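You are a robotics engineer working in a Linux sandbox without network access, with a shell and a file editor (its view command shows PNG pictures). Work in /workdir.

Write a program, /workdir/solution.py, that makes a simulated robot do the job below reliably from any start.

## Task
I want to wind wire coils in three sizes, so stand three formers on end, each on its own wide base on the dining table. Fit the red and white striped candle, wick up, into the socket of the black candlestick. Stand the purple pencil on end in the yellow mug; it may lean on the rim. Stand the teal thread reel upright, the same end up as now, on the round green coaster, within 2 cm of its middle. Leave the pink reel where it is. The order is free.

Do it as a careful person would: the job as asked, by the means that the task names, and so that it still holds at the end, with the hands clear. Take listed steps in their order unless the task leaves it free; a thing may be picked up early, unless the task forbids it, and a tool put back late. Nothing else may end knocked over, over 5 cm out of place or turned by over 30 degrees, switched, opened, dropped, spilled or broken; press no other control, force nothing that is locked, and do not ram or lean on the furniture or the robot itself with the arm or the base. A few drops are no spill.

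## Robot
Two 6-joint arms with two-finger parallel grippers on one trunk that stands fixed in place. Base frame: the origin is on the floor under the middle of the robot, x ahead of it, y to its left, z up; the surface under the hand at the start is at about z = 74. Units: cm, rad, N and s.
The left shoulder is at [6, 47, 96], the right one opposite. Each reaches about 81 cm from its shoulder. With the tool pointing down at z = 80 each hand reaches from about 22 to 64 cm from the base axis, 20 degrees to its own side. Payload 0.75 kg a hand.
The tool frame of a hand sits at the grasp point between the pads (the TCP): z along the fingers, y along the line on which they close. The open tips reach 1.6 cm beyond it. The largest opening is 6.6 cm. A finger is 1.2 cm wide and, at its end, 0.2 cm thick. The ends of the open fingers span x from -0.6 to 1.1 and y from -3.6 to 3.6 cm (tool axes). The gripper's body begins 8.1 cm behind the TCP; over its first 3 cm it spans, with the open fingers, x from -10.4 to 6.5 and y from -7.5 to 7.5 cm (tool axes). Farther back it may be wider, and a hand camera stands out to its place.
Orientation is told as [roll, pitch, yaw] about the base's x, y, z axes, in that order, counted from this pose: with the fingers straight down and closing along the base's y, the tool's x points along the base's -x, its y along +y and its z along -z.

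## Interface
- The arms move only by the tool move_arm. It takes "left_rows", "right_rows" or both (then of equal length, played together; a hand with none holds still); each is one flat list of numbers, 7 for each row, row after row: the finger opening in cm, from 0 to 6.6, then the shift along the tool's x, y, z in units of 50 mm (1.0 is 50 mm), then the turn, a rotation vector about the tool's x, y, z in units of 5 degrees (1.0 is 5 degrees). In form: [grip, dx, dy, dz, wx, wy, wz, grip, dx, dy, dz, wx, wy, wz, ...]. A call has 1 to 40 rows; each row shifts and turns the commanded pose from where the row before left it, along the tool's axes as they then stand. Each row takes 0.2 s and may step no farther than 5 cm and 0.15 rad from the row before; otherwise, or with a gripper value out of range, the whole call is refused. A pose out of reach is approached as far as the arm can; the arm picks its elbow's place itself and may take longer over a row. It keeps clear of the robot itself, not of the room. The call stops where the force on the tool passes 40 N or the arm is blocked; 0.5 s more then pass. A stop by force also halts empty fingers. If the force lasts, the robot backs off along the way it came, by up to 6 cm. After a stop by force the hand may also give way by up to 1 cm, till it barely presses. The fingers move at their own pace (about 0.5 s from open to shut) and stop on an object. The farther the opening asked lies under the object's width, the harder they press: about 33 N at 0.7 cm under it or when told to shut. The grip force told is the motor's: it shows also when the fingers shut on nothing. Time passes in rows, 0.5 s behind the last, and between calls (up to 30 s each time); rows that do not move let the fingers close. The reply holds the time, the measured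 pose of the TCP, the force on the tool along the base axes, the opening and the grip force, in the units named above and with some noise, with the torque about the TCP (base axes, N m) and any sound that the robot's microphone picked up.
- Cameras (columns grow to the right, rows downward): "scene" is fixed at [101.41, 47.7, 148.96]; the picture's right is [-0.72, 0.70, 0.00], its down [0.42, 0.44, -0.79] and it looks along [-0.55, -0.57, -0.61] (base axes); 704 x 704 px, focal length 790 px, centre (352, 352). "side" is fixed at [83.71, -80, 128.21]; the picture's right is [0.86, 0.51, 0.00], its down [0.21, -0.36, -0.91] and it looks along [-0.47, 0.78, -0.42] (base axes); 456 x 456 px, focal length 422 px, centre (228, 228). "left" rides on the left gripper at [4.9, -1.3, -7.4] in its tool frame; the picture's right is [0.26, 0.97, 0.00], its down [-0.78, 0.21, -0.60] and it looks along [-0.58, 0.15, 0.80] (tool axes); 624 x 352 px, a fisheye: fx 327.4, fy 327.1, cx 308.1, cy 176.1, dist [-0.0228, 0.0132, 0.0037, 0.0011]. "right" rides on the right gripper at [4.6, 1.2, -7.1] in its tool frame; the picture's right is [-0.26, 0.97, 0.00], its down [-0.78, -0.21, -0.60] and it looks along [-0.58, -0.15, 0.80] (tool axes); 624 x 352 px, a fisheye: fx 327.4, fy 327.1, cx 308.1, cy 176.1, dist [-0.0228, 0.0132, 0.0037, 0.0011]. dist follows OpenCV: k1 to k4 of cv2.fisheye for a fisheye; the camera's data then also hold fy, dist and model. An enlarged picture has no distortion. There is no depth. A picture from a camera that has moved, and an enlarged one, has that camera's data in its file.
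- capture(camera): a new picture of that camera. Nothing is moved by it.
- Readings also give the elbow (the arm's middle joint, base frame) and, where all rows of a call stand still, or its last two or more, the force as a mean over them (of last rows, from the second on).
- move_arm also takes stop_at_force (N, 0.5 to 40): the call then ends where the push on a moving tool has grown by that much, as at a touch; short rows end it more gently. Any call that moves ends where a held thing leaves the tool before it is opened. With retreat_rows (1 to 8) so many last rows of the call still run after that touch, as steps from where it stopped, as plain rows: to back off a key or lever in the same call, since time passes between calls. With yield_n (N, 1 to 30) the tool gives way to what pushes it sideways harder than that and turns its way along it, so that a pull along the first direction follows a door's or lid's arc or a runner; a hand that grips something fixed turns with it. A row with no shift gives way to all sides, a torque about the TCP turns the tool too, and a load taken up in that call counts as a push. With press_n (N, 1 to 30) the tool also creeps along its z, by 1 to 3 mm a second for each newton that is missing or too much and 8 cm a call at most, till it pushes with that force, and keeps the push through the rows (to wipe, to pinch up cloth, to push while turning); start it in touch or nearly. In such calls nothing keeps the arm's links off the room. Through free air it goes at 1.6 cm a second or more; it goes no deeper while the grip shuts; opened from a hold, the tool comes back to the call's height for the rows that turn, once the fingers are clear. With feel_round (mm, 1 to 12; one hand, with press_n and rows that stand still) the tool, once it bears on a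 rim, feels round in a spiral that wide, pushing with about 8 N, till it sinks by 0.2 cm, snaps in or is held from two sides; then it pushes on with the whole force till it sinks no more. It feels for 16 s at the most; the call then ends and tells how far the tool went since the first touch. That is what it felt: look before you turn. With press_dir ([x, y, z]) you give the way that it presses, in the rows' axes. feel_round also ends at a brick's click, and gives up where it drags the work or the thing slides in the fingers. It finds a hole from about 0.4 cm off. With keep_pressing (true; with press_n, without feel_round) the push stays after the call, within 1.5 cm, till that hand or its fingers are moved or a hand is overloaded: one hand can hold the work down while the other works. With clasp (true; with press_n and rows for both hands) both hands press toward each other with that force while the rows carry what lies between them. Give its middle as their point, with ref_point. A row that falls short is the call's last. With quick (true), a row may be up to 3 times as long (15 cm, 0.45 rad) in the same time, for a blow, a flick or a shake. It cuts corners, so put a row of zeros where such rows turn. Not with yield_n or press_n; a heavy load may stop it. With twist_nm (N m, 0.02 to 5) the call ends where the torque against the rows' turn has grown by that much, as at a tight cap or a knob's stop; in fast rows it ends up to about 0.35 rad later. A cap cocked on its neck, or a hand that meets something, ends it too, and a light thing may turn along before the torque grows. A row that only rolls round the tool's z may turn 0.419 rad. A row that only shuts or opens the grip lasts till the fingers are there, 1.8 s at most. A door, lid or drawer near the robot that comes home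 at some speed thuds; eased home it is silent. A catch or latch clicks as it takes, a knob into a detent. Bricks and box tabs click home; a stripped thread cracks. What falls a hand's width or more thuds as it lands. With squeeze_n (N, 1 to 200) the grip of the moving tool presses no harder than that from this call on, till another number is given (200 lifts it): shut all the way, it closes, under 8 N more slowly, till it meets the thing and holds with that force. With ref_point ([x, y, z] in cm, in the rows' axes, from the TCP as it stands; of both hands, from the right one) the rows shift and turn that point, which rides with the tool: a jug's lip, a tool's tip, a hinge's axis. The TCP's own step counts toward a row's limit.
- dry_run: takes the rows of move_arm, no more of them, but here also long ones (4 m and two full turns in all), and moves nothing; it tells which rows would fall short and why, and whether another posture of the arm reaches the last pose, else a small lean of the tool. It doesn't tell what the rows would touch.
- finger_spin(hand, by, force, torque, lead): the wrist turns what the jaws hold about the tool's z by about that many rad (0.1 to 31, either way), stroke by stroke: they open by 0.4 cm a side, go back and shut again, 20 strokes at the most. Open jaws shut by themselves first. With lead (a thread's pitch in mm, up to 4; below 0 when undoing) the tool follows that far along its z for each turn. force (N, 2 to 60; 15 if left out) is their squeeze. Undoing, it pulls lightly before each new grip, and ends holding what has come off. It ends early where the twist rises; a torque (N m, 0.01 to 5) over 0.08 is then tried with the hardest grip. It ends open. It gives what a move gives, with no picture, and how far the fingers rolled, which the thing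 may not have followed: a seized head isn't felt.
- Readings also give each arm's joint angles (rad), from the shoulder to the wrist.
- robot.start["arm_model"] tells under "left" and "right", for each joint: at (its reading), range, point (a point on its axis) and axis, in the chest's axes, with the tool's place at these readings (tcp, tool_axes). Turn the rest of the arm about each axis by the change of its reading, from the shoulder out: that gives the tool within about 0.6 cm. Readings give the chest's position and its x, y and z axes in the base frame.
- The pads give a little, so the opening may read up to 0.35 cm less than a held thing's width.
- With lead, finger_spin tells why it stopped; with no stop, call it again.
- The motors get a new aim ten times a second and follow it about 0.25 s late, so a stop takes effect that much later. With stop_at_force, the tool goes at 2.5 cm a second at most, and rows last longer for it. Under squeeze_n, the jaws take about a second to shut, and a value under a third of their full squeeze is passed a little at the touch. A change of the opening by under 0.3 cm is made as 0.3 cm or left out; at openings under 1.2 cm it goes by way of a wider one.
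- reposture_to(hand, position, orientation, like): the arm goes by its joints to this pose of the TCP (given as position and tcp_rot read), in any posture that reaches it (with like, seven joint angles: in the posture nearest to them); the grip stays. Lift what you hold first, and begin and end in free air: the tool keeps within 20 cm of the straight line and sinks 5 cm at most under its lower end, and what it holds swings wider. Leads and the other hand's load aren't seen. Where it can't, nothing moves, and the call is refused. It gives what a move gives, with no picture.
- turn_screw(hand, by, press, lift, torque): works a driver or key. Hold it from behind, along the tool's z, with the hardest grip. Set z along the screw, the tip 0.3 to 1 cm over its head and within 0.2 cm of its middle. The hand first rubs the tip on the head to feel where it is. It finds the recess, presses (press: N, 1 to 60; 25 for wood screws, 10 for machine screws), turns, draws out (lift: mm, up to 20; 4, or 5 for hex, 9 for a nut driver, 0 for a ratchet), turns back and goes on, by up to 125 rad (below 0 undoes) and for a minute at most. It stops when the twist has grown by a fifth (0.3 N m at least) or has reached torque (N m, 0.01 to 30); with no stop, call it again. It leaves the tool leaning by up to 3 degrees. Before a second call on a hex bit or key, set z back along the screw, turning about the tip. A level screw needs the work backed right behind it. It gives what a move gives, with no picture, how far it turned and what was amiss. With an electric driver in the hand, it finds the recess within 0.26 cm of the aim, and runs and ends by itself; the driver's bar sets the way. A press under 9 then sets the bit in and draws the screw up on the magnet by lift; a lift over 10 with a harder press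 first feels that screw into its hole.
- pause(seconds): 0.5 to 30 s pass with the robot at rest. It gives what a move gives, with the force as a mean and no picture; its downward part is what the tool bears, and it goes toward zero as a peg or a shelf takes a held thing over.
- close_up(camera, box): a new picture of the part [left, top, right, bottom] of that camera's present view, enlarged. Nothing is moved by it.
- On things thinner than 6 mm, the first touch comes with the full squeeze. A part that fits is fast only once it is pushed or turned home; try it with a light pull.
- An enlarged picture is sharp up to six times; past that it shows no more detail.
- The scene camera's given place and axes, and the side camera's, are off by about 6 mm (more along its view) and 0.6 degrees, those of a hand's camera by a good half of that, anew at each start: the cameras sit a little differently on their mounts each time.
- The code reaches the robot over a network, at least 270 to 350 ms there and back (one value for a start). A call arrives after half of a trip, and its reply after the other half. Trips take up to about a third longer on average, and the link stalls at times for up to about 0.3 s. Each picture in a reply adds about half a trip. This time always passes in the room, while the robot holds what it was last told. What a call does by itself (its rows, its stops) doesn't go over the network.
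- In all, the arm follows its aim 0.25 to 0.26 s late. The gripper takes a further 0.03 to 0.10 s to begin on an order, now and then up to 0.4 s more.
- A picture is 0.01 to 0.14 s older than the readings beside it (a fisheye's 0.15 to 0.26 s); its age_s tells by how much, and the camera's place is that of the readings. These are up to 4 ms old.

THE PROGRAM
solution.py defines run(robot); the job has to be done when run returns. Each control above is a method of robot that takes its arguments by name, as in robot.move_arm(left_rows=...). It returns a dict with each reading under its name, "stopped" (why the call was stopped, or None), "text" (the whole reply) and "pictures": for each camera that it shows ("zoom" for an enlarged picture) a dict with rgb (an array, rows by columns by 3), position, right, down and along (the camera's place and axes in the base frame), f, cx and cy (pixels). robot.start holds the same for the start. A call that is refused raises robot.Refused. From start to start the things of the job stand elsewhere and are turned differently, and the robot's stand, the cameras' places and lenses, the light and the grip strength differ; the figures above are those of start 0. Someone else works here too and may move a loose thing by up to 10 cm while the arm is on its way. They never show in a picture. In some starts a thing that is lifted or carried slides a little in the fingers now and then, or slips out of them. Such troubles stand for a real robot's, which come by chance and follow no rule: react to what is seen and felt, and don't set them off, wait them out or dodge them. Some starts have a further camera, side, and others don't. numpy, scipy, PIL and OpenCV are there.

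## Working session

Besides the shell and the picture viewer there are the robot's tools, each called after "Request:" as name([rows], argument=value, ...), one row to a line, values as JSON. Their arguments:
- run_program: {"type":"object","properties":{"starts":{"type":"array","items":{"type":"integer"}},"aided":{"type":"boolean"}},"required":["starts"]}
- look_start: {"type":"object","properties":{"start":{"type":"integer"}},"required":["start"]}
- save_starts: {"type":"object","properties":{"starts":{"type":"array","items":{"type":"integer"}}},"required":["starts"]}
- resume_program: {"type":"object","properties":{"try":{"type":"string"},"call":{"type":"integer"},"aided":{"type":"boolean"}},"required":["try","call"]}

Start 0 reads:
time: 0.0
left_position: [27.58, 9.14, 111.79]
left_tcp_rot: [0.012, 0.005, 0.0]
left_ft_force: [-0.4, 0.2, -0.5]
left_moment: [-0.03, 0.01, -0.01]
left_width: 6.61
left_gripper_force: 0.0
left_joint angles: [1.052, 0.328, 0.0, 0.927, 0.0, 1.899, 1.051]
left_elbow: [13.6, 33.7, 122.51]
right_position: [31.05, -17.14, 111.87]
right_tcp_rot: [-0.009, 0.005, 0.0]
right_ft_force: [0.1, -0.7, -1.0]
right_moment: [0.08, -0.06, 0.02]
right_width: 6.61
right_gripper_force: 0.0
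right_joint angles: [0.873, 0.136, 0.0, 1.201, 0.0, 1.815, 0.873]
right_elbow: [12.41, -39.29, 124.91]
chest position: [0.02, 0.02, 95.99]
chest axes: [[1.0, 0.0, 0.0], [0.0, 1.0, 0.0], [0.0, 0.0, 1.0]]
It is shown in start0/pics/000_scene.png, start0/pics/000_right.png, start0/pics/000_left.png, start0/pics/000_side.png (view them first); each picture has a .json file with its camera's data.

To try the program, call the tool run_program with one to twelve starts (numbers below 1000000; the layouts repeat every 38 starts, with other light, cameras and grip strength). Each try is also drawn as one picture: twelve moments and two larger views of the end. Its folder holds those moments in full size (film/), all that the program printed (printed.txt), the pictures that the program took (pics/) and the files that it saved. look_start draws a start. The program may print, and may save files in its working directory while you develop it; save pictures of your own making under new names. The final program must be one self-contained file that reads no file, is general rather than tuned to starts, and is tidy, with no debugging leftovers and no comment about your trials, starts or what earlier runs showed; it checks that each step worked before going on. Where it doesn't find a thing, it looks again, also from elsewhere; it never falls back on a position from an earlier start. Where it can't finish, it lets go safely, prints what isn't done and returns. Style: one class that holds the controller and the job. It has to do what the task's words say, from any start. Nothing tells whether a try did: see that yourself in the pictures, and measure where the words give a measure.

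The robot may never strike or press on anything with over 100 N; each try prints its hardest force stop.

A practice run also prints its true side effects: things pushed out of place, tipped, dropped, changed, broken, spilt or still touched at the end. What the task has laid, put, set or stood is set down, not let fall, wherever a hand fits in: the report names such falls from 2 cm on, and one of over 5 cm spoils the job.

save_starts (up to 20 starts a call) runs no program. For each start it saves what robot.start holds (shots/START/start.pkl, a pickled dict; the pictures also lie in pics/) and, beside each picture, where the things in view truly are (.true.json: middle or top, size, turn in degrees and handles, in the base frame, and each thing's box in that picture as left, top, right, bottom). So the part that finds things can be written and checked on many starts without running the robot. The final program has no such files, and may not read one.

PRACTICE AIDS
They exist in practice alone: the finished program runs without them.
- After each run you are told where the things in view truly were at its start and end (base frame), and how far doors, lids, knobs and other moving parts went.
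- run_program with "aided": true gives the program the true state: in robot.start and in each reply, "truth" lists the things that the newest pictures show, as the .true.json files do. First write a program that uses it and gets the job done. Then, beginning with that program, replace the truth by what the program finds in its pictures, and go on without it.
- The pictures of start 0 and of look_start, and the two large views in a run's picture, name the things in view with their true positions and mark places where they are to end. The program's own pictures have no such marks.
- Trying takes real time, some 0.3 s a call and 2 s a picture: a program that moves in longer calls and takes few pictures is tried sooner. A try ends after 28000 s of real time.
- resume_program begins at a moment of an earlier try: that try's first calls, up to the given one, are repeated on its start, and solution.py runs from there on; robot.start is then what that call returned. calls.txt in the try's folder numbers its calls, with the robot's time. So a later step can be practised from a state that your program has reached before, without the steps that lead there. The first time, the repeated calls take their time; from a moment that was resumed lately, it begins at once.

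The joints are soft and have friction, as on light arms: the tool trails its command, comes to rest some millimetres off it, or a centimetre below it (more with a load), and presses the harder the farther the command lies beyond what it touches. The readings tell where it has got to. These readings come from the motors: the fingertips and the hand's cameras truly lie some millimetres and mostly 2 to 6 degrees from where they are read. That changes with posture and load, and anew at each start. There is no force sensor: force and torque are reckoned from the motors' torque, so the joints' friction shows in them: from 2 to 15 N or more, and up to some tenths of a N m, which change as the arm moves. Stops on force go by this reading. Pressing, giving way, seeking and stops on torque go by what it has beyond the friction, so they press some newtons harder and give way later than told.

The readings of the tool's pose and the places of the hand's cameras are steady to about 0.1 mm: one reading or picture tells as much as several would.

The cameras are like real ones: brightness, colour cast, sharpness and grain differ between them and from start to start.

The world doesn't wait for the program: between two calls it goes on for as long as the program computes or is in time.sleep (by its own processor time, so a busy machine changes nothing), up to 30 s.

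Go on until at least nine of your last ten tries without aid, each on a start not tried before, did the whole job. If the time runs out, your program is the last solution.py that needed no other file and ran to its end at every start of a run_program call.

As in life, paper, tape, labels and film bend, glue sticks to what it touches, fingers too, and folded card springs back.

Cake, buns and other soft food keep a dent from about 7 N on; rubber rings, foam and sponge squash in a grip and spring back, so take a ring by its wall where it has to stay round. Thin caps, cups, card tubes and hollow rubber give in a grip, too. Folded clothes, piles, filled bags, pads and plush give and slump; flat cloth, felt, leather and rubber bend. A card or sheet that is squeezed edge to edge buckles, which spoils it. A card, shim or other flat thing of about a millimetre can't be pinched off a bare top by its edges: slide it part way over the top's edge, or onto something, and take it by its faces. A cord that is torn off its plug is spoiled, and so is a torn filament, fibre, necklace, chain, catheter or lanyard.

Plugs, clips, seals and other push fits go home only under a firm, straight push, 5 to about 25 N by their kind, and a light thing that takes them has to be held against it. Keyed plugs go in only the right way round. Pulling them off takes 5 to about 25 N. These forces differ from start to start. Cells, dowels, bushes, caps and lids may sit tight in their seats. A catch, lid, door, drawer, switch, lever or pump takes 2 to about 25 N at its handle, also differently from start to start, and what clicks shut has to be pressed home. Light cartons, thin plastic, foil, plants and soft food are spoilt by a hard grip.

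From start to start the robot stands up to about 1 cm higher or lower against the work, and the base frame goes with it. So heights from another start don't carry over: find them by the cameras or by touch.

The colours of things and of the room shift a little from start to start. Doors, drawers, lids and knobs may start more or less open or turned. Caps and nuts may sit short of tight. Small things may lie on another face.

```bash
cd /workdir; ls -laR . | head -50; cat start0/pics/*.json; nproc; free -g; python3 -c "import cv2, scipy, numpy; print(cv2.__version__, scipy.__version__, numpy.__version__)"
```

```text
.:
total 16
drwxr-xr-x  4 agent agent 4096 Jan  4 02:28 .
drwxr-xr-x 22 root  root  4096 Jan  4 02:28 ..
drwxr-xr-x  2 agent agent 4096 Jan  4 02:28 pics
drwxr-xr-x  3 agent agent 4096 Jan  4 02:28 start0

./pics:
total 8
drwxr-xr-x 2 agent agent 4096 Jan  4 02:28 .
drwxr-xr-x 4 agent agent 4096 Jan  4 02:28 ..

./start0:
total 12
drwxr-xr-x 3 agent agent 4096 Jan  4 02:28 .
drwxr-xr-x 4 agent agent 4096 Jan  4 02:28 ..
drwxr-xr-x 2 agent agent 4096 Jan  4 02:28 pics

./start0/pics:
total 1504
drwxr-xr-x 2 agent agent   4096 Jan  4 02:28 .
drwxr-xr-x 3 agent agent   4096 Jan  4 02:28 ..
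-rw-r--r-- 1 agent agent    270 Jan  1  1970 000_left.json
-rw-r--r-- 1 agent agent 250072 Jan  1  1970 000_left.png
-rw-r--r-- 1 agent agent    275 Jan  1  1970 000_right.json
-rw-r--r-- 1 agent agent 242376 Jan  1  1970 000_right.png
-rw-r--r-- 1 agent agent    196 Jan  1  1970 000_scene.json
-rw-r--r-- 1 agent agent 715476 Jan  1  1970 000_scene.png
-rw-r--r-- 1 agent agent    195 Jan  1  1970 000_side.json
-rw-r--r-- 1 agent agent 295156 Jan  1  1970 000_side.png
{"position": [22.67, 7.64, 119.21], "right": [-0.2559, 0.9667, 0.0111], "down": [0.7784, 0.1992, 0.5954], "along": [0.5733, 0.161, -0.8033], "f": 327.4, "cx": 308.1, "cy": 176.1, "fy": 327.1, "dist": [-0.0228, 0.0132, 0.0037, 0.0011], "model": "fisheye", "age_s": 0.191}{"position": [26.51, -15.88, 118.95], "right": [0.2562, 0.9665, -0.0109], "down": [0.7788, -0.1997, 0.5947], "along": [0.5726, -0.1609, -0.8039], "f": 327.4, "cx": 308.1, "cy": 176.1, "fy": 327.1, "dist": [-0.0228, 0.0132, 0.0037, 0.0011], "model": "fisheye", "age_s": 0.229}{"position": [101.41, 47.7, 148.96], "right": [-0.7182, 0.6958, 0.0], "down": [0.4225, 0.4362, -0.7945], "along": [-0.5528, -0.5707, -0.6073], "f": 789.6, "cx": 352.0, "cy": 352.0, "age_s": 0.115}{"position": [83.71, -80.0, 128.21], "right": [0.8582, 0.5133, 0.0], "down": [0.2149, -0.3593, -0.9081], "along": [-0.4661, 0.7794, -0.4187], "f": 422.3, "cx": 228.0, "cy": 228.0, "age_s": 0.068}2
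               total        used        free      shared  buff/cache   available
Mem:               3           0           3           0           0           3
Swap:              0           0           0
4.12.0 1.16.1 2.3.5
```

View /workdir/start0/pics/000_scene.png

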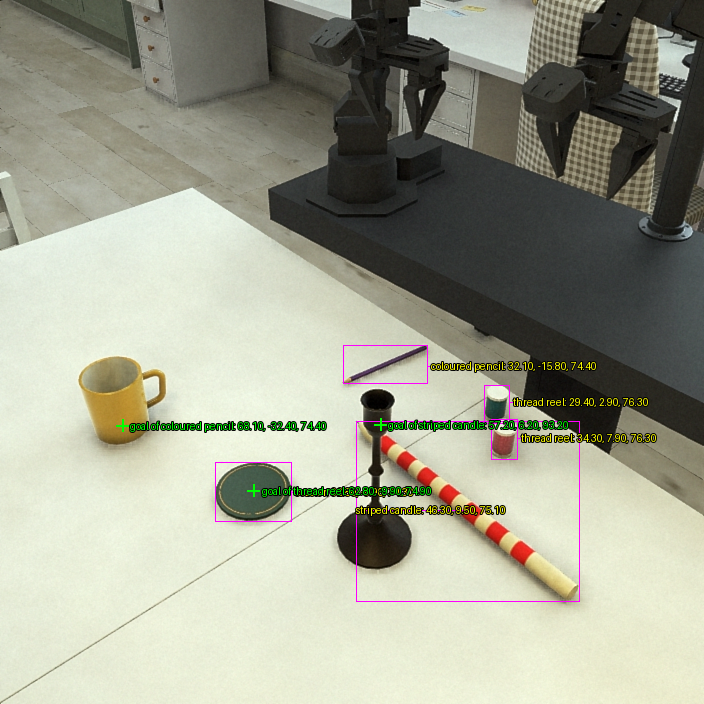

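View /workdir/start0/pics/000_right.png

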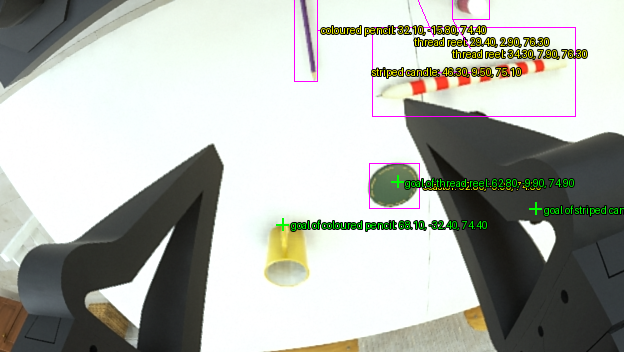

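View /workdir/start0/pics/000_left.png

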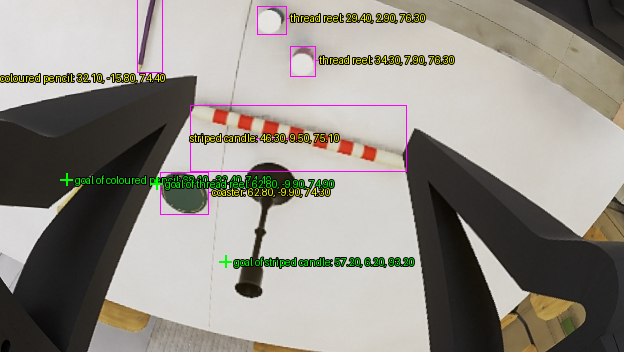

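View /workdir/start0/pics/000_side.png

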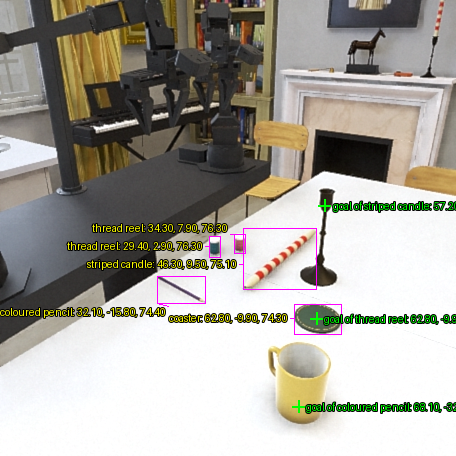

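Request:
save_starts(starts=[0,1,2,3,4,5,6,7,8,9,10,11,12,13,14,15,16,17,18,19])

```text
shots/0: start.pkl, pics/000_scene.true.json, pics/000_right.true.json, pics/000_left.true.json, pics/000_side.true.json
shots/1: start.pkl, pics/000_scene.true.json, pics/000_right.true.json, pics/000_left.true.json, pics/000_side.true.json
shots/2: start.pkl, pics/000_scene.true.json, pics/000_right.true.json, pics/000_left.true.json, pics/000_side.true.json
shots/3: start.pkl, pics/000_scene.true.json, pics/000_right.true.json, pics/000_left.true.json, pics/000_side.true.json
shots/4: start.pkl, pics/000_scene.true.json, pics/000_right.true.json, pics/000_left.true.json, pics/000_side.true.json
shots/5: start.pkl, pics/000_scene.true.json, pics/000_right.true.json, pics/000_left.true.json, pics/000_side.true.json
shots/6: start.pkl, pics/000_scene.true.json, pics/000_right.true.json, pics/000_left.true.json, pics/000_side.true.json
shots/7: start.pkl, pics/000_scene.true.json, pics/000_right.true.json, pics/000_left.true.json, pics/000_side.true.json
shots/8: start.pkl, pics/000_scene.true.json, pics/000_right.true.json, pics/000_left.true.json, pics/000_side.true.json
shots/9: start.pkl, pics/000_scene.true.json, pics/000_right.true.json, pics/000_left.true.json, pics/000_side.true.json
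shots/10: start.pkl, pics/000_scene.true.json, pics/000_right.true.json, pics/000_left.true.json, pics/000_side.true.json
shots/11: start.pkl, pics/000_scene.true.json, pics/000_right.true.json, pics/000_left.true.json, pics/000_side.true.json
shots/12: start.pkl, pics/000_scene.true.json, pics/000_right.true.json, pics/000_left.true.json, pics/000_side.true.json
shots/13: start.pkl, pics/000_scene.true.json, pics/000_right.true.json, pics/000_left.true.json, pics/000_side.true.json
shots/14: start.pkl, pics/000_scene.true.json, pics/000_right.true.json, pics/000_left.true.json, pics/000_side.true.json
shots/15: start.pkl, pics/000_scene.true.json, pics/000_right.true.json, pics/000_left.true.json, pics/000_side.true.json
shots/16: start.pkl, pics/000_scene.true.json, pics/000_right.true.json, pics/000_left.true.json, pics/000_side.true.json
shots/17: start.pkl, pics/000_scene.true.json, pics/000_right.true.json, pics/000_left.true.json, pics/000_side.true.json
shots/18: start.pkl, pics/000_scene.true.json, pics/000_right.true.json, pics/000_left.true.json, pics/000_side.true.json
shots/19: start.pkl, pics/000_scene.true.json, pics/000_right.true.json, pics/000_left.true.json, pics/000_side.true.json
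```

```bash
cd /workdir; ls -R shots/0; cat shots/0/pics/000_scene.true.json; echo; python3 -c "
import pickle, pprint
d=pickle.load(open('shots/0/start.pkl','rb'))
for k,v in d.items():
    if k=='pictures':
        for c,p in v.items():
            print(c,{a:(b.shape if a=='rgb' else b) for a,b in p.items()})
    else:
        print(k,':'); pprint.pprint(v,width=200)
"
```

```text
shots/0:
pics
start.pkl

shots/0/pics:
000_left.json
000_left.png
000_left.true.json
000_right.json
000_right.png
000_right.true.json
000_scene.json
000_scene.png
000_scene.true.json
000_side.json
000_side.png
000_side.true.json
{"time_s": 0.0, "things": [{"name": "striped candle", "centre": [46.3, 9.5, 75.1], "size": [2.1, 2.1, 36.0], "yaw": -4.0, "tilt": 90, "foot_top_z": [74.0, 76.1], "box": [356, 421, 579, 601]}, {"name": "left candlestick socket", "top": [57.2, 6.2, 93.2], "size": [2.4, 2.4], "yaw": -4.0}, {"name": "coloured pencil", "centre": [32.1, -15.8, 74.4], "size": [15.7, 0.7, 0.7], "yaw": -11.0, "tilt": 0, "foot_top_z": [74.0, 74.7], "box": [343, 345, 427, 383]}, {"name": "mug", "top": [68.1, -32.4, 74.4], "size": [5.0, 5.0], "yaw": 162.0}, {"name": "thread reel", "centre": [29.4, 2.9, 76.3], "size": [3.0, 3.0, 4.5], "yaw": 156.0, "tilt": 0, "foot_top_z": [74.0, 78.5], "box": [484, 385, 509, 423]}, {"name": "coaster", "centre": [62.8, -9.9, 74.3], "size": [9.6, 9.6, 0.6], "yaw": 56.0, "tilt": 0, "foot_top_z": [74.0, 74.6], "box": [215, 462, 291, 521]}, {"name": "thread reel", "centre": [34.3, 7.9, 76.3], "size": [3.0, 3.0, 4.5], "yaw": -4.0, "tilt": 0, "foot_top_z": [74.0, 78.5], "box": [491, 419, 517, 459]}]}
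stopped :
None
text :
('time: 0.0\n'
 'left_position: [27.58, 9.14, 111.79]\n'
 'left_tcp_rot: [0.012, 0.005, 0.0]\n'
 'left_ft_force: [-0.4, 0.2, -0.5]\n'
 'left_moment: [-0.03, 0.01, -0.01]\n'
 'left_width: 6.61\n'
 'left_gripper_force: 0.0\n'
 'left_joint angles: [1.052, 0.328, 0.0, 0.927, 0.0, 1.899, 1.051]\n'
 'left_elbow: [13.6, 33.7, 122.51]\n'
 'right_position: [31.05, -17.14, 111.87]\n'
 'right_tcp_rot: [-0.009, 0.005, 0.0]\n'
 'right_ft_force: [0.1, -0.7, -1.0]\n'
 'right_moment: [0.08, -0.06, 0.02]\n'
 'right_width: 6.61\n'
 'right_gripper_force: 0.0\n'
 'right_joint angles: [0.873, 0.136, 0.0, 1.201, 0.0, 1.815, 0.873]\n'
 'right_elbow: [12.41, -39.29, 124.91]\n'
 'chest position: [0.02, 0.02, 95.99]\n'
 'chest axes: [[1.0, 0.0, 0.0], [0.0, 1.0, 0.0], [0.0, 0.0, 1.0]]')
time :
0.0
left_position :
[27.58, 9.14, 111.79]
left_tcp_rot :
[0.012, 0.005, 0.0]
left_ft_force :
[-0.4, 0.2, -0.5]
left_moment :
[-0.03, 0.01, -0.01]
left_width :
6.61
left_gripper_force :
0.0
left_joint angles :
[1.052, 0.328, 0.0, 0.927, 0.0, 1.899, 1.051]
left_elbow :
[13.6, 33.7, 122.51]
right_position :
[31.05, -17.14, 111.87]
right_tcp_rot :
[-0.009, 0.005, 0.0]
right_ft_force :
[0.1, -0.7, -1.0]
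right_moment :
[0.08, -0.06, 0.02]
right_width :
6.61
right_gripper_force :
0.0
right_joint angles :
[0.873, 0.136, 0.0, 1.201, 0.0, 1.815, 0.873]
right_elbow :
[12.41, -39.29, 124.91]
chest position :
[0.02, 0.02, 95.99]
chest axes :
[[1.0, 0.0, 0.0], [0.0, 1.0, 0.0], [0.0, 0.0, 1.0]]
scene {'position': array([101.41,  47.7 , 148.96]), 'right': array([-0.7182,  0.6958,  0.    ]), 'down': array([ 0.4225,  0.4362, -0.7945]), 'along': array([-0.5528, -0.5707, -0.6073]), 'f': 789.6, 'cx': 352.0, 'cy': 352.0, 'age_s': 0.115, 'rgb': (704, 704, 3)}
right {'position': array([ 26.51, -15.88, 118.95]), 'right': array([ 0.2562,  0.9665, -0.0109]), 'down': array([ 0.7788, -0.1997,  0.5947]), 'along': array([ 0.5726, -0.1609, -0.8039]), 'f': 327.4, 'cx': 308.1, 'cy': 176.1, 'fy': 327.1, 'dist': array([-0.0228,  0.0132,  0.0037,  0.0011]), 'model': 'fisheye', 'age_s': 0.229, 'rgb': (352, 624, 3)}
left {'position': array([ 22.67,   7.64, 119.21]), 'right': array([-0.2559,  0.9667,  0.0111]), 'down': array([0.7784, 0.1992, 0.5954]), 'along': array([ 0.5733,  0.161 , -0.8033]), 'f': 327.4, 'cx': 308.1, 'cy': 176.1, 'fy': 327.1, 'dist': array([-0.0228,  0.0132,  0.0037,  0.0011]), 'model': 'fisheye', 'age_s': 0.191, 'rgb': (352, 624, 3)}
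side {'position': array([ 83.71, -80.  , 128.21]), 'right': array([0.8582, 0.5133, 0.    ]), 'down': array([ 0.2149, -0.3593, -0.9081]), 'along': array([-0.4661,  0.7794, -0.4187]), 'f': 422.3, 'cx': 228.0, 'cy': 228.0, 'age_s': 0.068, 'rgb': (456, 456, 3)}
arm_model :
{'left': {'at': [1.05278, 0.32847, 0.0, 0.92764, -0.00052, 1.89857, 1.05156],
          'axis': [[0.0, 0.0, -1.0], [0.8688, 0.4951, 0.0], [0.0, 0.0, 0.0], [0.8688, 0.4951, 0.0], [-0.4708, 0.8261, -0.3096], [0.8687, 0.4953, 0.0005], [0.006, -0.0116, 0.9999]],
          'point': [[6.0, 47.0, -4.8], [6.0, 47.0, 0.0], [6.0, 47.0, 0.0], [13.58, 33.7, 26.48], [23.0, 17.17, 32.67], [27.71, 8.91, 35.76], [27.64, 9.03, 25.29]],
          'range': [[-3.05433, 3.05433], [-1.81514, 1.22173], [0.0, 0.0], [0.03491, 3.10669], [-3.05433, 3.05433], [-1.8326, 2.19911], [-3.05433, 3.05433]],
          'slides': [False, False, False, False, False, False, False],
          'tcp': [27.59, 9.14, 15.79],
          'tool_axes': [[-1.0, 0.0003, 0.0052], [0.0003, 0.9999, 0.0116], [-0.0052, 0.0116, -0.9999]]},
 'right': {'at': [0.87336, 0.13701, 0.0, 1.20079, -0.00035, 1.81462, 0.87336],
           'axis': [[0.0, 0.0, 1.0], [-0.7665, 0.6422, 0.0], [0.0, 0.0, 0.0], [-0.7665, 0.6422, 0.0], [0.6249, 0.7458, 0.2308], [-0.7665, 0.6423, -0.0004], [-0.0067, -0.0086, -0.9999]],
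           'point': [[6.0, -47.0, -4.81], [6.0, -47.0, 0.0], [6.0, -47.0, 0.0], [12.42, -39.34, 28.91], [24.92, -24.42, 33.52], [31.17, -16.96, 35.83], [31.1, -17.05, 25.36]],
           'range': [[-3.05433, 3.05433], [-1.81514, 1.22173], [0.0, 0.0], [0.03491, 3.10669], [-3.05433, 3.05433], [-1.8326, 2.19911], [-3.05433, 3.05433]],
           'slides': [False, False, False, False, False, False, False],
           'tcp': [31.04, -17.13, 15.86],
           'tool_axes': [[-1.0, 0.0008, 0.0059], [0.0007, 1.0, -0.0086], [-0.0059, -0.0086, -0.9999]]}}
```

Request:
save_starts(starts=[20,21,22,23,24,25,26,27,28,29,30,31,32,33,34,35,36,37,38,39])

```text
shots/20: start.pkl, pics/000_scene.true.json, pics/000_right.true.json, pics/000_left.true.json, pics/000_side.true.json
shots/21: start.pkl, pics/000_scene.true.json, pics/000_right.true.json, pics/000_left.true.json, pics/000_side.true.json
shots/22: start.pkl, pics/000_scene.true.json, pics/000_right.true.json, pics/000_left.true.json, pics/000_side.true.json
shots/23: start.pkl, pics/000_scene.true.json, pics/000_right.true.json, pics/000_left.true.json, pics/000_side.true.json
shots/24: start.pkl, pics/000_scene.true.json, pics/000_right.true.json, pics/000_left.true.json, pics/000_side.true.json
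shots/25: start.pkl, pics/000_scene.true.json, pics/000_right.true.json, pics/000_left.true.json, pics/000_side.true.json
shots/26: start.pkl, pics/000_scene.true.json, pics/000_right.true.json, pics/000_left.true.json, pics/000_side.true.json
shots/27: start.pkl, pics/000_scene.true.json, pics/000_right.true.json, pics/000_left.true.json, pics/000_side.true.json
shots/28: start.pkl, pics/000_scene.true.json, pics/000_right.true.json, pics/000_left.true.json, pics/000_side.true.json
shots/29: start.pkl, pics/000_scene.true.json, pics/000_right.true.json, pics/000_left.true.json, pics/000_side.true.json
shots/30: start.pkl, pics/000_scene.true.json, pics/000_right.true.json, pics/000_left.true.json, pics/000_side.true.json
shots/31: start.pkl, pics/000_scene.true.json, pics/000_right.true.json, pics/000_left.true.json, pics/000_side.true.json
shots/32: start.pkl, pics/000_scene.true.json, pics/000_right.true.json, pics/000_left.true.json, pics/000_side.true.json
shots/33: start.pkl, pics/000_scene.true.json, pics/000_right.true.json, pics/000_left.true.json, pics/000_side.true.json
shots/34: start.pkl, pics/000_scene.true.json, pics/000_right.true.json, pics/000_left.true.json, pics/000_side.true.json
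shots/35: start.pkl, pics/000_scene.true.json, pics/000_right.true.json, pics/000_left.true.json, pics/000_side.true.json
shots/36: start.pkl, pics/000_scene.true.json, pics/000_right.true.json, pics/000_left.true.json, pics/000_side.true.json
shots/37: start.pkl, pics/000_scene.true.json, pics/000_right.true.json, pics/000_left.true.json, pics/000_side.true.json
shots/38: start.pkl, pics/000_scene.true.json, pics/000_right.true.json, pics/000_left.true.json, pics/000_side.true.json
shots/39: start.pkl, pics/000_scene.true.json, pics/000_right.true.json, pics/000_left.true.json, pics/000_side.true.json
```

```bash
cd /workdir; mkdir -p dev out; cat > dev/truth.py <<'E'
import json,glob,pickle,os
def truth(s):
    T={}
    for f in sorted(glob.glob(f'/workdir/shots/{s}/pics/*.true.json')):
        for t in json.load(open(f))['things']:
            key=(t['name'],tuple(t.get('centre',t.get('top'))))
            T[key]=t
    return list(T.values())
def start(s): return pickle.load(open(f'/workdir/shots/{s}/start.pkl','rb'))
if __name__=='__main__':
    for s in range(20):
        d=start(s)
        print(s,list(d['pictures']),d['pictures']['scene']['position'],d['pictures']['scene']['f'],d['left_position'],d['right_position'])
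        for t in sorted(truth(s),key=lambda t:t['name']):
            print('    ',t['name'],t.get('centre',t.get('top')),t['size'],t['yaw'],t.get('tilt'),t.get('foot_top_z'))
E
python3 dev/truth.py
```

```text
0 ['scene', 'right', 'left', 'side'] [101.41  47.7  148.96] 789.6 [27.58, 9.14, 111.79] [31.05, -17.14, 111.87]
     coaster [62.8, -9.9, 74.3] [9.6, 9.6, 0.6] 56.0 0 [74.0, 74.6]
     coloured pencil [32.1, -15.8, 74.4] [15.7, 0.7, 0.7] -11.0 0 [74.0, 74.7]
     left candlestick socket [57.2, 6.2, 93.2] [2.4, 2.4] -4.0 None None
     mug [68.1, -32.4, 74.4] [5.0, 5.0] 162.0 None None
     striped candle [46.3, 9.5, 75.1] [2.1, 2.1, 36.0] -4.0 90 [74.0, 76.1]
     thread reel [29.4, 2.9, 76.3] [3.0, 3.0, 4.5] 156.0 0 [74.0, 78.5]
     thread reel [34.3, 7.9, 76.3] [3.0, 3.0, 4.5] -4.0 0 [74.0, 78.5]
1 ['scene', 'right', 'left', 'side'] [100.81   8.02 164.45] 810.7 [28.42, 6.27, 112.65] [30.62, -28.63, 115.09]
     candlestick [53.9, 3.7, 86.0] [9.0, 9.0, 22.2] -5.0 0 [74.9, 97.1]
     coaster [65.0, -11.6, 75.2] [9.6, 9.6, 0.6] 167.0 0 [74.9, 75.5]
     coloured pencil [36.9, -31.5, 75.3] [15.7, 0.7, 0.7] -109.0 0 [74.9, 75.7]
     left candlestick socket [53.9, 3.7, 94.1] [2.4, 2.4] -5.0 None None
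     mug [51.2, -39.6, 75.3] [5.0, 5.0] 145.0 None None
     mug [49.9, -38.7, 79.5] [11.4, 8.2, 9.2] 145.0 0 [74.9, 84.2]
     striped candle [43.0, 7.1, 76.0] [2.1, 2.1, 36.0] -5.0 90 [74.9, 77.0]
     thread reel [27.5, -4.6, 77.2] [3.0, 3.0, 4.5] -105.0 0 [74.9, 79.4]
     thread reel [31.0, 5.6, 77.2] [3.0, 3.0, 4.5] -5.0 0 [74.9, 79.4]
2 ['scene', 'right', 'left', 'side'] [ 80.43  35.44 171.04] 852.9 [25.82, 13.39, 111.88] [27.2, -10.22, 111.75]
     coaster [60.2, 4.7, 74.3] [9.6, 9.6, 0.6] 65.0 0 [74.0, 74.6]
     coloured pencil [39.7, -17.4, 74.4] [15.7, 0.7, 0.7] -157.0 0 [74.0, 74.7]
     left candlestick socket [59.3, 17.1, 93.2] [2.4, 2.4] 2.0 None None
     mug [57.6, -20.0, 74.4] [5.0, 5.0] 29.0 None None
     striped candle [48.0, 19.1, 75.1] [2.1, 2.1, 36.0] 2.0 90 [74.0, 76.1]
     thread reel [31.6, 3.7, 76.3] [3.0, 3.0, 4.5] -125.0 0 [74.0, 78.5]
     thread reel [36.3, 16.1, 76.3] [3.0, 3.0, 4.5] 2.0 0 [74.0, 78.5]
3 ['scene', 'right', 'left', 'side'] [ 98.28   7.98 162.41] 796.1 [28.72, 4.65, 112.14] [30.76, -17.59, 112.19]
     candlestick [53.9, 3.5, 85.5] [9.0, 9.0, 22.2] -7.0 0 [74.4, 96.6]
     coaster [64.1, -14.4, 74.7] [9.6, 9.6, 0.6] -54.0 0 [74.4, 75.0]
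     coloured pencil [23.1, -17.5, 74.7] [15.7, 0.7, 0.7] 150.0 0 [74.4, 75.1]
     left candlestick socket [53.9, 3.5, 93.6] [2.4, 2.4] -7.0 None None
     mug [49.8, -33.2, 74.8] [5.0, 5.0] -34.0 None None
     mug [51.1, -34.1, 79.0] [11.4, 8.2, 9.2] -34.0 0 [74.4, 83.6]
     striped candle [43.1, 7.2, 75.4] [2.1, 2.1, 36.0] -7.0 90 [74.4, 76.5]
     thread reel [35.6, -4.5, 76.6] [3.0, 3.0, 4.5] -118.0 0 [74.4, 78.9]
     thread reel [31.1, 6.1, 76.6] [3.0, 3.0, 4.5] -7.0 0 [74.4, 78.9]
4 ['scene', 'right', 'left', 'side'] [100.48 -79.37 161.41] 956.8 [31.19, 16.77, 112.53] [27.23, -10.12, 112.48]
     candlestick [49.4, 23.4, 85.9] [9.0, 9.0, 22.2] 4.0 0 [74.8, 97.0]
     coaster [58.1, 4.7, 75.1] [9.6, 9.6, 0.6] -119.0 0 [74.8, 75.4]
     coloured pencil [27.9, -14.6, 75.1] [15.7, 0.7, 0.7] 131.0 0 [74.8, 75.5]
     left candlestick socket [49.4, 23.4, 94.0] [2.4, 2.4] 4.0 None None
     mug [57.0, -20.9, 75.2] [5.0, 5.0] -9.0 None None
     striped candle [38.1, 25.0, 75.8] [2.1, 2.1, 36.0] 4.0 90 [74.8, 76.9]
     thread reel [28.9, -1.9, 77.0] [3.0, 3.0, 4.5] -123.0 0 [74.8, 79.3]
     thread reel [26.5, 21.7, 77.0] [3.0, 3.0, 4.5] 4.0 0 [74.8, 79.3]
5 ['scene', 'right', 'left', 'side'] [ 92.08  37.68 169.62] 850.0 [26.8, 11.22, 111.25] [27.85, -7.98, 111.29]
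     candlestick [51.6, 19.5, 84.6] [9.0, 9.0, 22.2] 1.0 0 [73.5, 95.7]
     coaster [53.9, 5.8, 73.8] [9.6, 9.6, 0.6] 44.0 0 [73.5, 74.1]
     coloured pencil [24.4, -11.3, 73.9] [15.7, 0.7, 0.7] -40.0 0 [73.5, 74.2]
     left candlestick socket [51.6, 19.5, 92.7] [2.4, 2.4] 1.0 None None
     mug [68.1, -14.2, 73.9] [5.0, 5.0] -159.0 None None
     striped candle [40.5, 21.9, 74.6] [2.1, 2.1, 36.0] 1.0 90 [73.5, 75.6]
     thread reel [37.2, -0.2, 75.8] [3.0, 3.0, 4.5] 31.0 0 [73.5, 78.0]
     thread reel [28.6, 19.2, 75.8] [3.0, 3.0, 4.5] 1.0 0 [73.5, 78.0]
6 ['scene', 'right', 'left', 'side'] [102.47 -30.86 150.68] 683.7 [27.39, 9.69, 111.03] [26.54, -11.74, 111.03]
     candlestick [55.4, 18.1, 84.3] [9.0, 9.0, 22.2] -3.0 0 [73.2, 95.4]
     coaster [58.7, -4.4, 73.5] [9.6, 9.6, 0.6] -122.0 0 [73.2, 73.8]
     coloured pencil [24.7, -12.3, 73.6] [15.7, 0.7, 0.7] -74.0 0 [73.2, 74.0]
     left candlestick socket [55.4, 18.1, 92.4] [2.4, 2.4] -3.0 None None
     mug [64.3, -20.2, 73.6] [5.0, 5.0] -80.0 None None
     striped candle [44.4, 21.2, 74.3] [2.1, 2.1, 36.0] -3.0 90 [73.2, 75.3]
     thread reel [37.4, 5.0, 75.5] [3.0, 3.0, 4.5] 82.0 0 [73.2, 77.7]
     thread reel [32.4, 19.4, 75.5] [3.0, 3.0, 4.5] -3.0 0 [73.2, 77.7]
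7 ['scene', 'right', 'left', 'side'] [ 54.89  56.31 168.84] 845.7 [25.89, 13.19, 112.73] [27.93, -7.83, 112.66]
     candlestick [51.4, 21.2, 86.0] [9.0, 9.0, 22.2] 3.0 0 [74.9, 97.1]
     coaster [50.6, 7.9, 75.2] [9.6, 9.6, 0.6] -104.0 0 [74.9, 75.5]
     coloured pencil [33.0, -14.1, 75.2] [15.7, 0.7, 0.7] 26.0 0 [74.9, 75.6]
     left candlestick socket [51.4, 21.2, 94.1] [2.4, 2.4] 3.0 None None
     mug [53.0, -9.3, 75.3] [5.0, 5.0] -163.0 None None
     mug [51.5, -9.8, 79.5] [11.4, 8.2, 9.2] -163.0 0 [74.9, 84.1]
     striped candle [40.1, 23.1, 75.9] [2.1, 2.1, 36.0] 3.0 90 [74.9, 77.0]
     thread reel [33.6, -3.0, 77.1] [3.0, 3.0, 4.5] -81.0 0 [74.9, 79.4]
     thread reel [28.4, 20.0, 77.1] [3.0, 3.0, 4.5] 3.0 0 [74.9, 79.4]
8 ['scene', 'right', 'left', 'side'] [ 88.93 -41.11 159.78] 848.7 [27.77, 8.57, 111.95] [26.0, -12.86, 111.96]
     candlestick [55.4, 9.2, 85.3] [9.0, 9.0, 22.2] -7.0 0 [74.2, 96.4]
     coaster [55.8, -3.4, 74.5] [9.6, 9.6, 0.6] -83.0 0 [74.2, 74.8]
     coloured pencil [42.1, -27.2, 74.5] [15.7, 0.7, 0.7] 61.0 0 [74.2, 74.9]
     left candlestick socket [55.4, 9.2, 93.4] [2.4, 2.4] -7.0 None None
     mug [58.6, -20.0, 74.6] [5.0, 5.0] -169.0 None None
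     striped candle [44.6, 13.0, 75.2] [2.1, 2.1, 36.0] -7.0 90 [74.2, 76.3]
     thread reel [39.0, 2.9, 76.4] [3.0, 3.0, 4.5] -61.0 0 [74.2, 78.7]
     thread reel [32.6, 11.9, 76.4] [3.0, 3.0, 4.5] -7.0 0 [74.2, 78.7]
9 ['scene', 'right', 'left', 'side'] [ 68.65 -41.48 163.49] 766.5 [33.23, 25.5, 111.4] [28.32, -6.49, 111.28]
     candlestick [50.1, 22.8, 84.6] [9.0, 9.0, 22.2] 5.0 0 [73.5, 95.7]
     coaster [61.3, 11.1, 73.8] [9.6, 9.6, 0.6] 170.0 0 [73.5, 74.2]
     coloured pencil [38.1, -16.4, 73.9] [15.7, 0.7, 0.7] -80.0 0 [73.5, 74.3]
     left candlestick socket [50.1, 22.8, 92.7] [2.4, 2.4] 5.0 None None
     mug [55.0, -5.1, 73.9] [5.0, 5.0] 38.0 None None
     mug [56.3, -4.1, 78.2] [11.4, 8.2, 9.2] 38.0 0 [73.5, 82.8]
     striped candle [38.8, 24.3, 74.6] [2.1, 2.1, 36.0] 5.0 90 [73.5, 75.6]
     thread reel [30.0, 7.3, 75.8] [3.0, 3.0, 4.5] 58.0 0 [73.5, 78.0]
     thread reel [27.2, 20.7, 75.8] [3.0, 3.0, 4.5] 5.0 0 [73.5, 78.0]
10 ['scene', 'right', 'left', 'side'] [ 79.75 -34.32 162.68] 744.1 [31.29, 16.63, 112.8] [28.05, -7.48, 112.72]
     candlestick [51.5, 14.5, 86.1] [9.0, 9.0, 22.2] -4.0 0 [75.0, 97.2]
     coaster [52.7, -2.8, 75.3] [9.6, 9.6, 0.6] 63.0 0 [75.0, 75.6]
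     coloured pencil [36.2, -6.0, 75.3] [15.7, 0.7, 0.7] -21.0 0 [75.0, 75.7]
     left candlestick socket [51.5, 14.5, 94.2] [2.4, 2.4] -4.0 None None
     mug [52.2, -19.9, 75.4] [5.0, 5.0] -163.0 None None
     mug [50.6, -20.4, 79.6] [11.4, 8.2, 9.2] -163.0 0 [75.0, 84.2]
     striped candle [40.5, 17.7, 76.0] [2.1, 2.1, 36.0] -4.0 90 [75.0, 77.1]
     thread reel [28.0, 9.8, 77.2] [3.0, 3.0, 4.5] 24.0 0 [75.0, 79.5]
     thread reel [28.5, 16.0, 77.2] [3.0, 3.0, 4.5] -4.0 0 [75.0, 79.5]
11 ['scene', 'right', 'left', 'side'] [ 47.99  77.61 156.29] 967.1 [39.69, 46.93, 112.32] [31.51, -46.31, 112.71]
     coaster [51.0, -67.0, 75.1] [9.6, 9.6, 0.6] 17.0 0 [74.8, 75.4]
     coloured pencil [24.2, -66.6, 75.1] [15.7, 0.7, 0.7] 69.0 0 [74.8, 75.5]
     left candlestick socket [61.5, -43.9, 94.0] [2.4, 2.4] -44.0 None None
     mug [33.2, -72.9, 75.2] [5.0, 5.0] 52.0 None None
     mug [34.2, -71.6, 79.4] [11.4, 8.2, 9.2] 52.0 0 [74.8, 84.0]
     striped candle [55.1, -34.4, 75.8] [2.1, 2.1, 36.0] -44.0 90 [74.8, 76.9]
     thread reel [33.0, -28.7, 77.0] [3.0, 3.0, 4.5] -167.0 0 [74.8, 79.3]
     thread reel [44.8, -28.0, 77.0] [3.0, 3.0, 4.5] -44.0 0 [74.8, 79.3]
12 ['scene', 'right', 'left', 'side'] [ 81.17  42.65 162.01] 871.1 [27.59, 8.82, 110.89] [25.86, -13.21, 111.02]
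     candlestick [54.7, 13.7, 84.3] [9.0, 9.0, 22.2] 6.0 0 [73.2, 95.4]
     coaster [59.1, -9.3, 73.5] [9.6, 9.6, 0.6] -81.0 0 [73.2, 73.8]
     coloured pencil [37.0, -13.7, 73.6] [15.7, 0.7, 0.7] 170.0 0 [73.2, 73.9]
     left candlestick socket [54.7, 13.7, 92.4] [2.4, 2.4] 6.0 None None
     mug [57.6, -21.8, 73.6] [5.0, 5.0] -133.0 None None
     striped candle [43.4, 15.1, 74.3] [2.1, 2.1, 36.0] 6.0 90 [73.2, 75.3]
     thread reel [30.6, 2.7, 75.5] [3.0, 3.0, 4.5] 140.0 0 [73.2, 77.7]
     thread reel [31.8, 11.4, 75.5] [3.0, 3.0, 4.5] 6.0 0 [73.2, 77.7]
13 ['scene', 'right', 'left', 'side'] [ 82.   -39.28 161.21] 713.9 [26.04, 12.87, 112.22] [27.43, -9.53, 112.22]
     candlestick [51.9, 14.5, 85.6] [9.0, 9.0, 22.2] -6.0 0 [74.5, 96.7]
     coaster [55.4, 2.4, 74.8] [9.6, 9.6, 0.6] 177.0 0 [74.5, 75.1]
     coloured pencil [22.6, -21.7, 74.8] [15.7, 0.7, 0.7] -153.0 0 [74.5, 75.2]
     left candlestick socket [51.9, 14.5, 93.7] [2.4, 2.4] -6.0 None None
     mug [62.0, -10.7, 74.9] [5.0, 5.0] -82.0 None None
     striped candle [41.1, 18.2, 75.5] [2.1, 2.1, 36.0] -6.0 90 [74.5, 76.6]
     thread reel [31.1, -1.2, 76.7] [3.0, 3.0, 4.5] -19.0 0 [74.5, 79.0]
     thread reel [29.0, 16.9, 76.7] [3.0, 3.0, 4.5] -6.0 0 [74.5, 79.0]
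14 ['scene', 'right', 'left', 'side'] [ 85.98  62.64 160.31] 765.9 [39.6, 47.07, 111.28] [28.66, -20.88, 111.65]
     coaster [63.8, -11.2, 74.1] [9.6, 9.6, 0.6] -116.0 0 [73.8, 74.4]
     coloured pencil [48.0, -20.3, 74.1] [15.7, 0.7, 0.7] 12.0 0 [73.8, 74.5]
     left candlestick socket [54.2, 8.1, 93.0] [2.4, 2.4] -4.0 None None
     mug [43.1, -29.9, 74.2] [5.0, 5.0] -107.0 None None
     mug [42.7, -31.4, 78.4] [11.4, 8.2, 9.2] -107.0 0 [73.8, 83.0]
     striped candle [43.2, 11.3, 74.8] [2.1, 2.1, 36.0] -4.0 90 [73.8, 75.9]
     thread reel [33.9, -11.6, 76.0] [3.0, 3.0, 4.5] 149.0 0 [73.8, 78.3]
15 ['scene', 'right', 'left', 'side'] [ 39.02  74.5  158.37] 818.1 [26.11, 12.74, 110.8] [25.85, -13.09, 110.78]
     coaster [59.7, 4.9, 73.3] [9.6, 9.6, 0.6] -168.0 0 [73.0, 73.6]
     coloured pencil [40.9, -14.5, 73.4] [15.7, 0.7, 0.7] -127.0 0 [73.0, 73.7]
     left candlestick socket [60.2, 16.6, 92.2] [2.4, 2.4] 1.0 None None
     mug [72.5, -24.3, 73.4] [5.0, 5.0] -132.0 None None
     striped candle [49.1, 18.9, 74.1] [2.1, 2.1, 36.0] 1.0 90 [73.0, 75.1]
     thread reel [31.3, -8.4, 75.3] [3.0, 3.0, 4.5] -90.0 0 [73.0, 77.5]
     thread reel [37.2, 16.3, 75.3] [3.0, 3.0, 4.5] 1.0 0 [73.0, 77.5]
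16 ['scene', 'right', 'left', 'side'] [ 78.09  57.27 151.68] 845.6 [26.82, 11.02, 112.02] [26.72, -11.27, 112.06]
     candlestick [50.7, 14.9, 85.4] [9.0, 9.0, 22.2] 1.0 0 [74.3, 96.5]
     coaster [52.4, -3.7, 74.6] [9.6, 9.6, 0.6] -80.0 0 [74.3, 74.9]
     coloured pencil [31.1, -13.0, 74.6] [15.7, 0.7, 0.7] -113.0 0 [74.3, 75.0]
     left candlestick socket [50.7, 14.9, 93.5] [2.4, 2.4] 1.0 None None
     mug [49.2, -25.1, 74.7] [5.0, 5.0] -116.0 None None
     mug [48.5, -26.6, 78.9] [11.4, 8.2, 9.2] -116.0 0 [74.3, 83.5]
     striped candle [39.5, 17.2, 75.3] [2.1, 2.1, 36.0] 1.0 90 [74.3, 76.4]
     thread reel [35.2, 11.5, 76.5] [3.0, 3.0, 4.5] -45.0 0 [74.3, 78.8]
     thread reel [27.7, 14.4, 76.5] [3.0, 3.0, 4.5] 1.0 0 [74.3, 78.8]
17 ['scene', 'right', 'left', 'side'] [ 63.44 -68.68 144.07] 682.3 [27.27, 9.97, 112.06] [27.03, -10.66, 114.16]
     candlestick [49.2, 15.5, 85.4] [9.0, 9.0, 22.2] 6.0 0 [74.3, 96.5]
     coaster [54.0, 0.2, 74.6] [9.6, 9.6, 0.6] 16.0 0 [74.3, 74.9]
     coloured pencil [30.5, -25.1, 74.7] [15.7, 0.7, 0.7] -178.0 0 [74.3, 75.1]
     left candlestick socket [49.2, 15.5, 93.5] [2.4, 2.4] 6.0 None None
     mug [65.3, -15.1, 74.7] [5.0, 5.0] 166.0 None None
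     striped candle [37.9, 16.8, 75.4] [2.1, 2.1, 36.0] 6.0 90 [74.3, 76.4]
     thread reel [29.8, -6.8, 76.6] [3.0, 3.0, 4.5] -86.0 0 [74.3, 78.8]
     thread reel [26.3, 13.0, 76.6] [3.0, 3.0, 4.5] 6.0 0 [74.3, 78.8]
18 ['scene', 'right', 'left', 'side'] [ 84.83  45.3  175.28] 967.1 [39.68, 46.98, 112.49] [32.68, -34.54, 112.85]
     coaster [64.5, -25.3, 75.3] [9.6, 9.6, 0.6] -54.0 0 [75.0, 75.6]
     coloured pencil [29.3, -36.7, 75.3] [15.7, 0.7, 0.7] -129.0 0 [75.0, 75.7]
     left candlestick socket [52.2, -6.5, 94.2] [2.4, 2.4] 0.0 None None
     mug [44.1, -43.1, 75.4] [5.0, 5.0] 167.0 None None
     mug [42.5, -42.8, 79.6] [11.4, 8.2, 9.2] 167.0 0 [75.0, 84.2]
     striped candle [41.1, -3.9, 76.0] [2.1, 2.1, 36.0] 0.0 90 [75.0, 77.1]
     thread reel [37.7, -28.6, 77.2] [3.0, 3.0, 4.5] 177.0 0 [75.0, 79.5]
19 ['scene', 'right', 'left', 'side'] [ 89.79 -28.77 148.6 ] 787.1 [26.62, 11.52, 112.0] [27.25, -9.91, 111.96]
     candlestick [49.9, 16.9, 85.3] [9.0, 9.0, 22.2] 2.0 0 [74.2, 96.4]
     coaster [47.9, 2.6, 74.5] [9.6, 9.6, 0.6] -180.0 0 [74.2, 74.8]
     coloured pencil [36.5, -5.0, 74.6] [15.7, 0.7, 0.7] -179.0 0 [74.2, 74.9]
     left candlestick socket [49.9, 16.9, 93.4] [2.4, 2.4] 2.0 None None
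     mug [48.5, -14.6, 74.6] [5.0, 5.0] 47.0 None None
     mug [49.6, -13.4, 78.8] [11.4, 8.2, 9.2] 47.0 0 [74.2, 83.4]
     striped candle [38.7, 19.0, 75.2] [2.1, 2.1, 36.0] 2.0 90 [74.2, 76.3]
     thread reel [31.0, 4.6, 76.4] [3.0, 3.0, 4.5] 80.0 0 [74.2, 78.7]
     thread reel [26.9, 16.0, 76.4] [3.0, 3.0, 4.5] 2.0 0 [74.2, 78.7]
```

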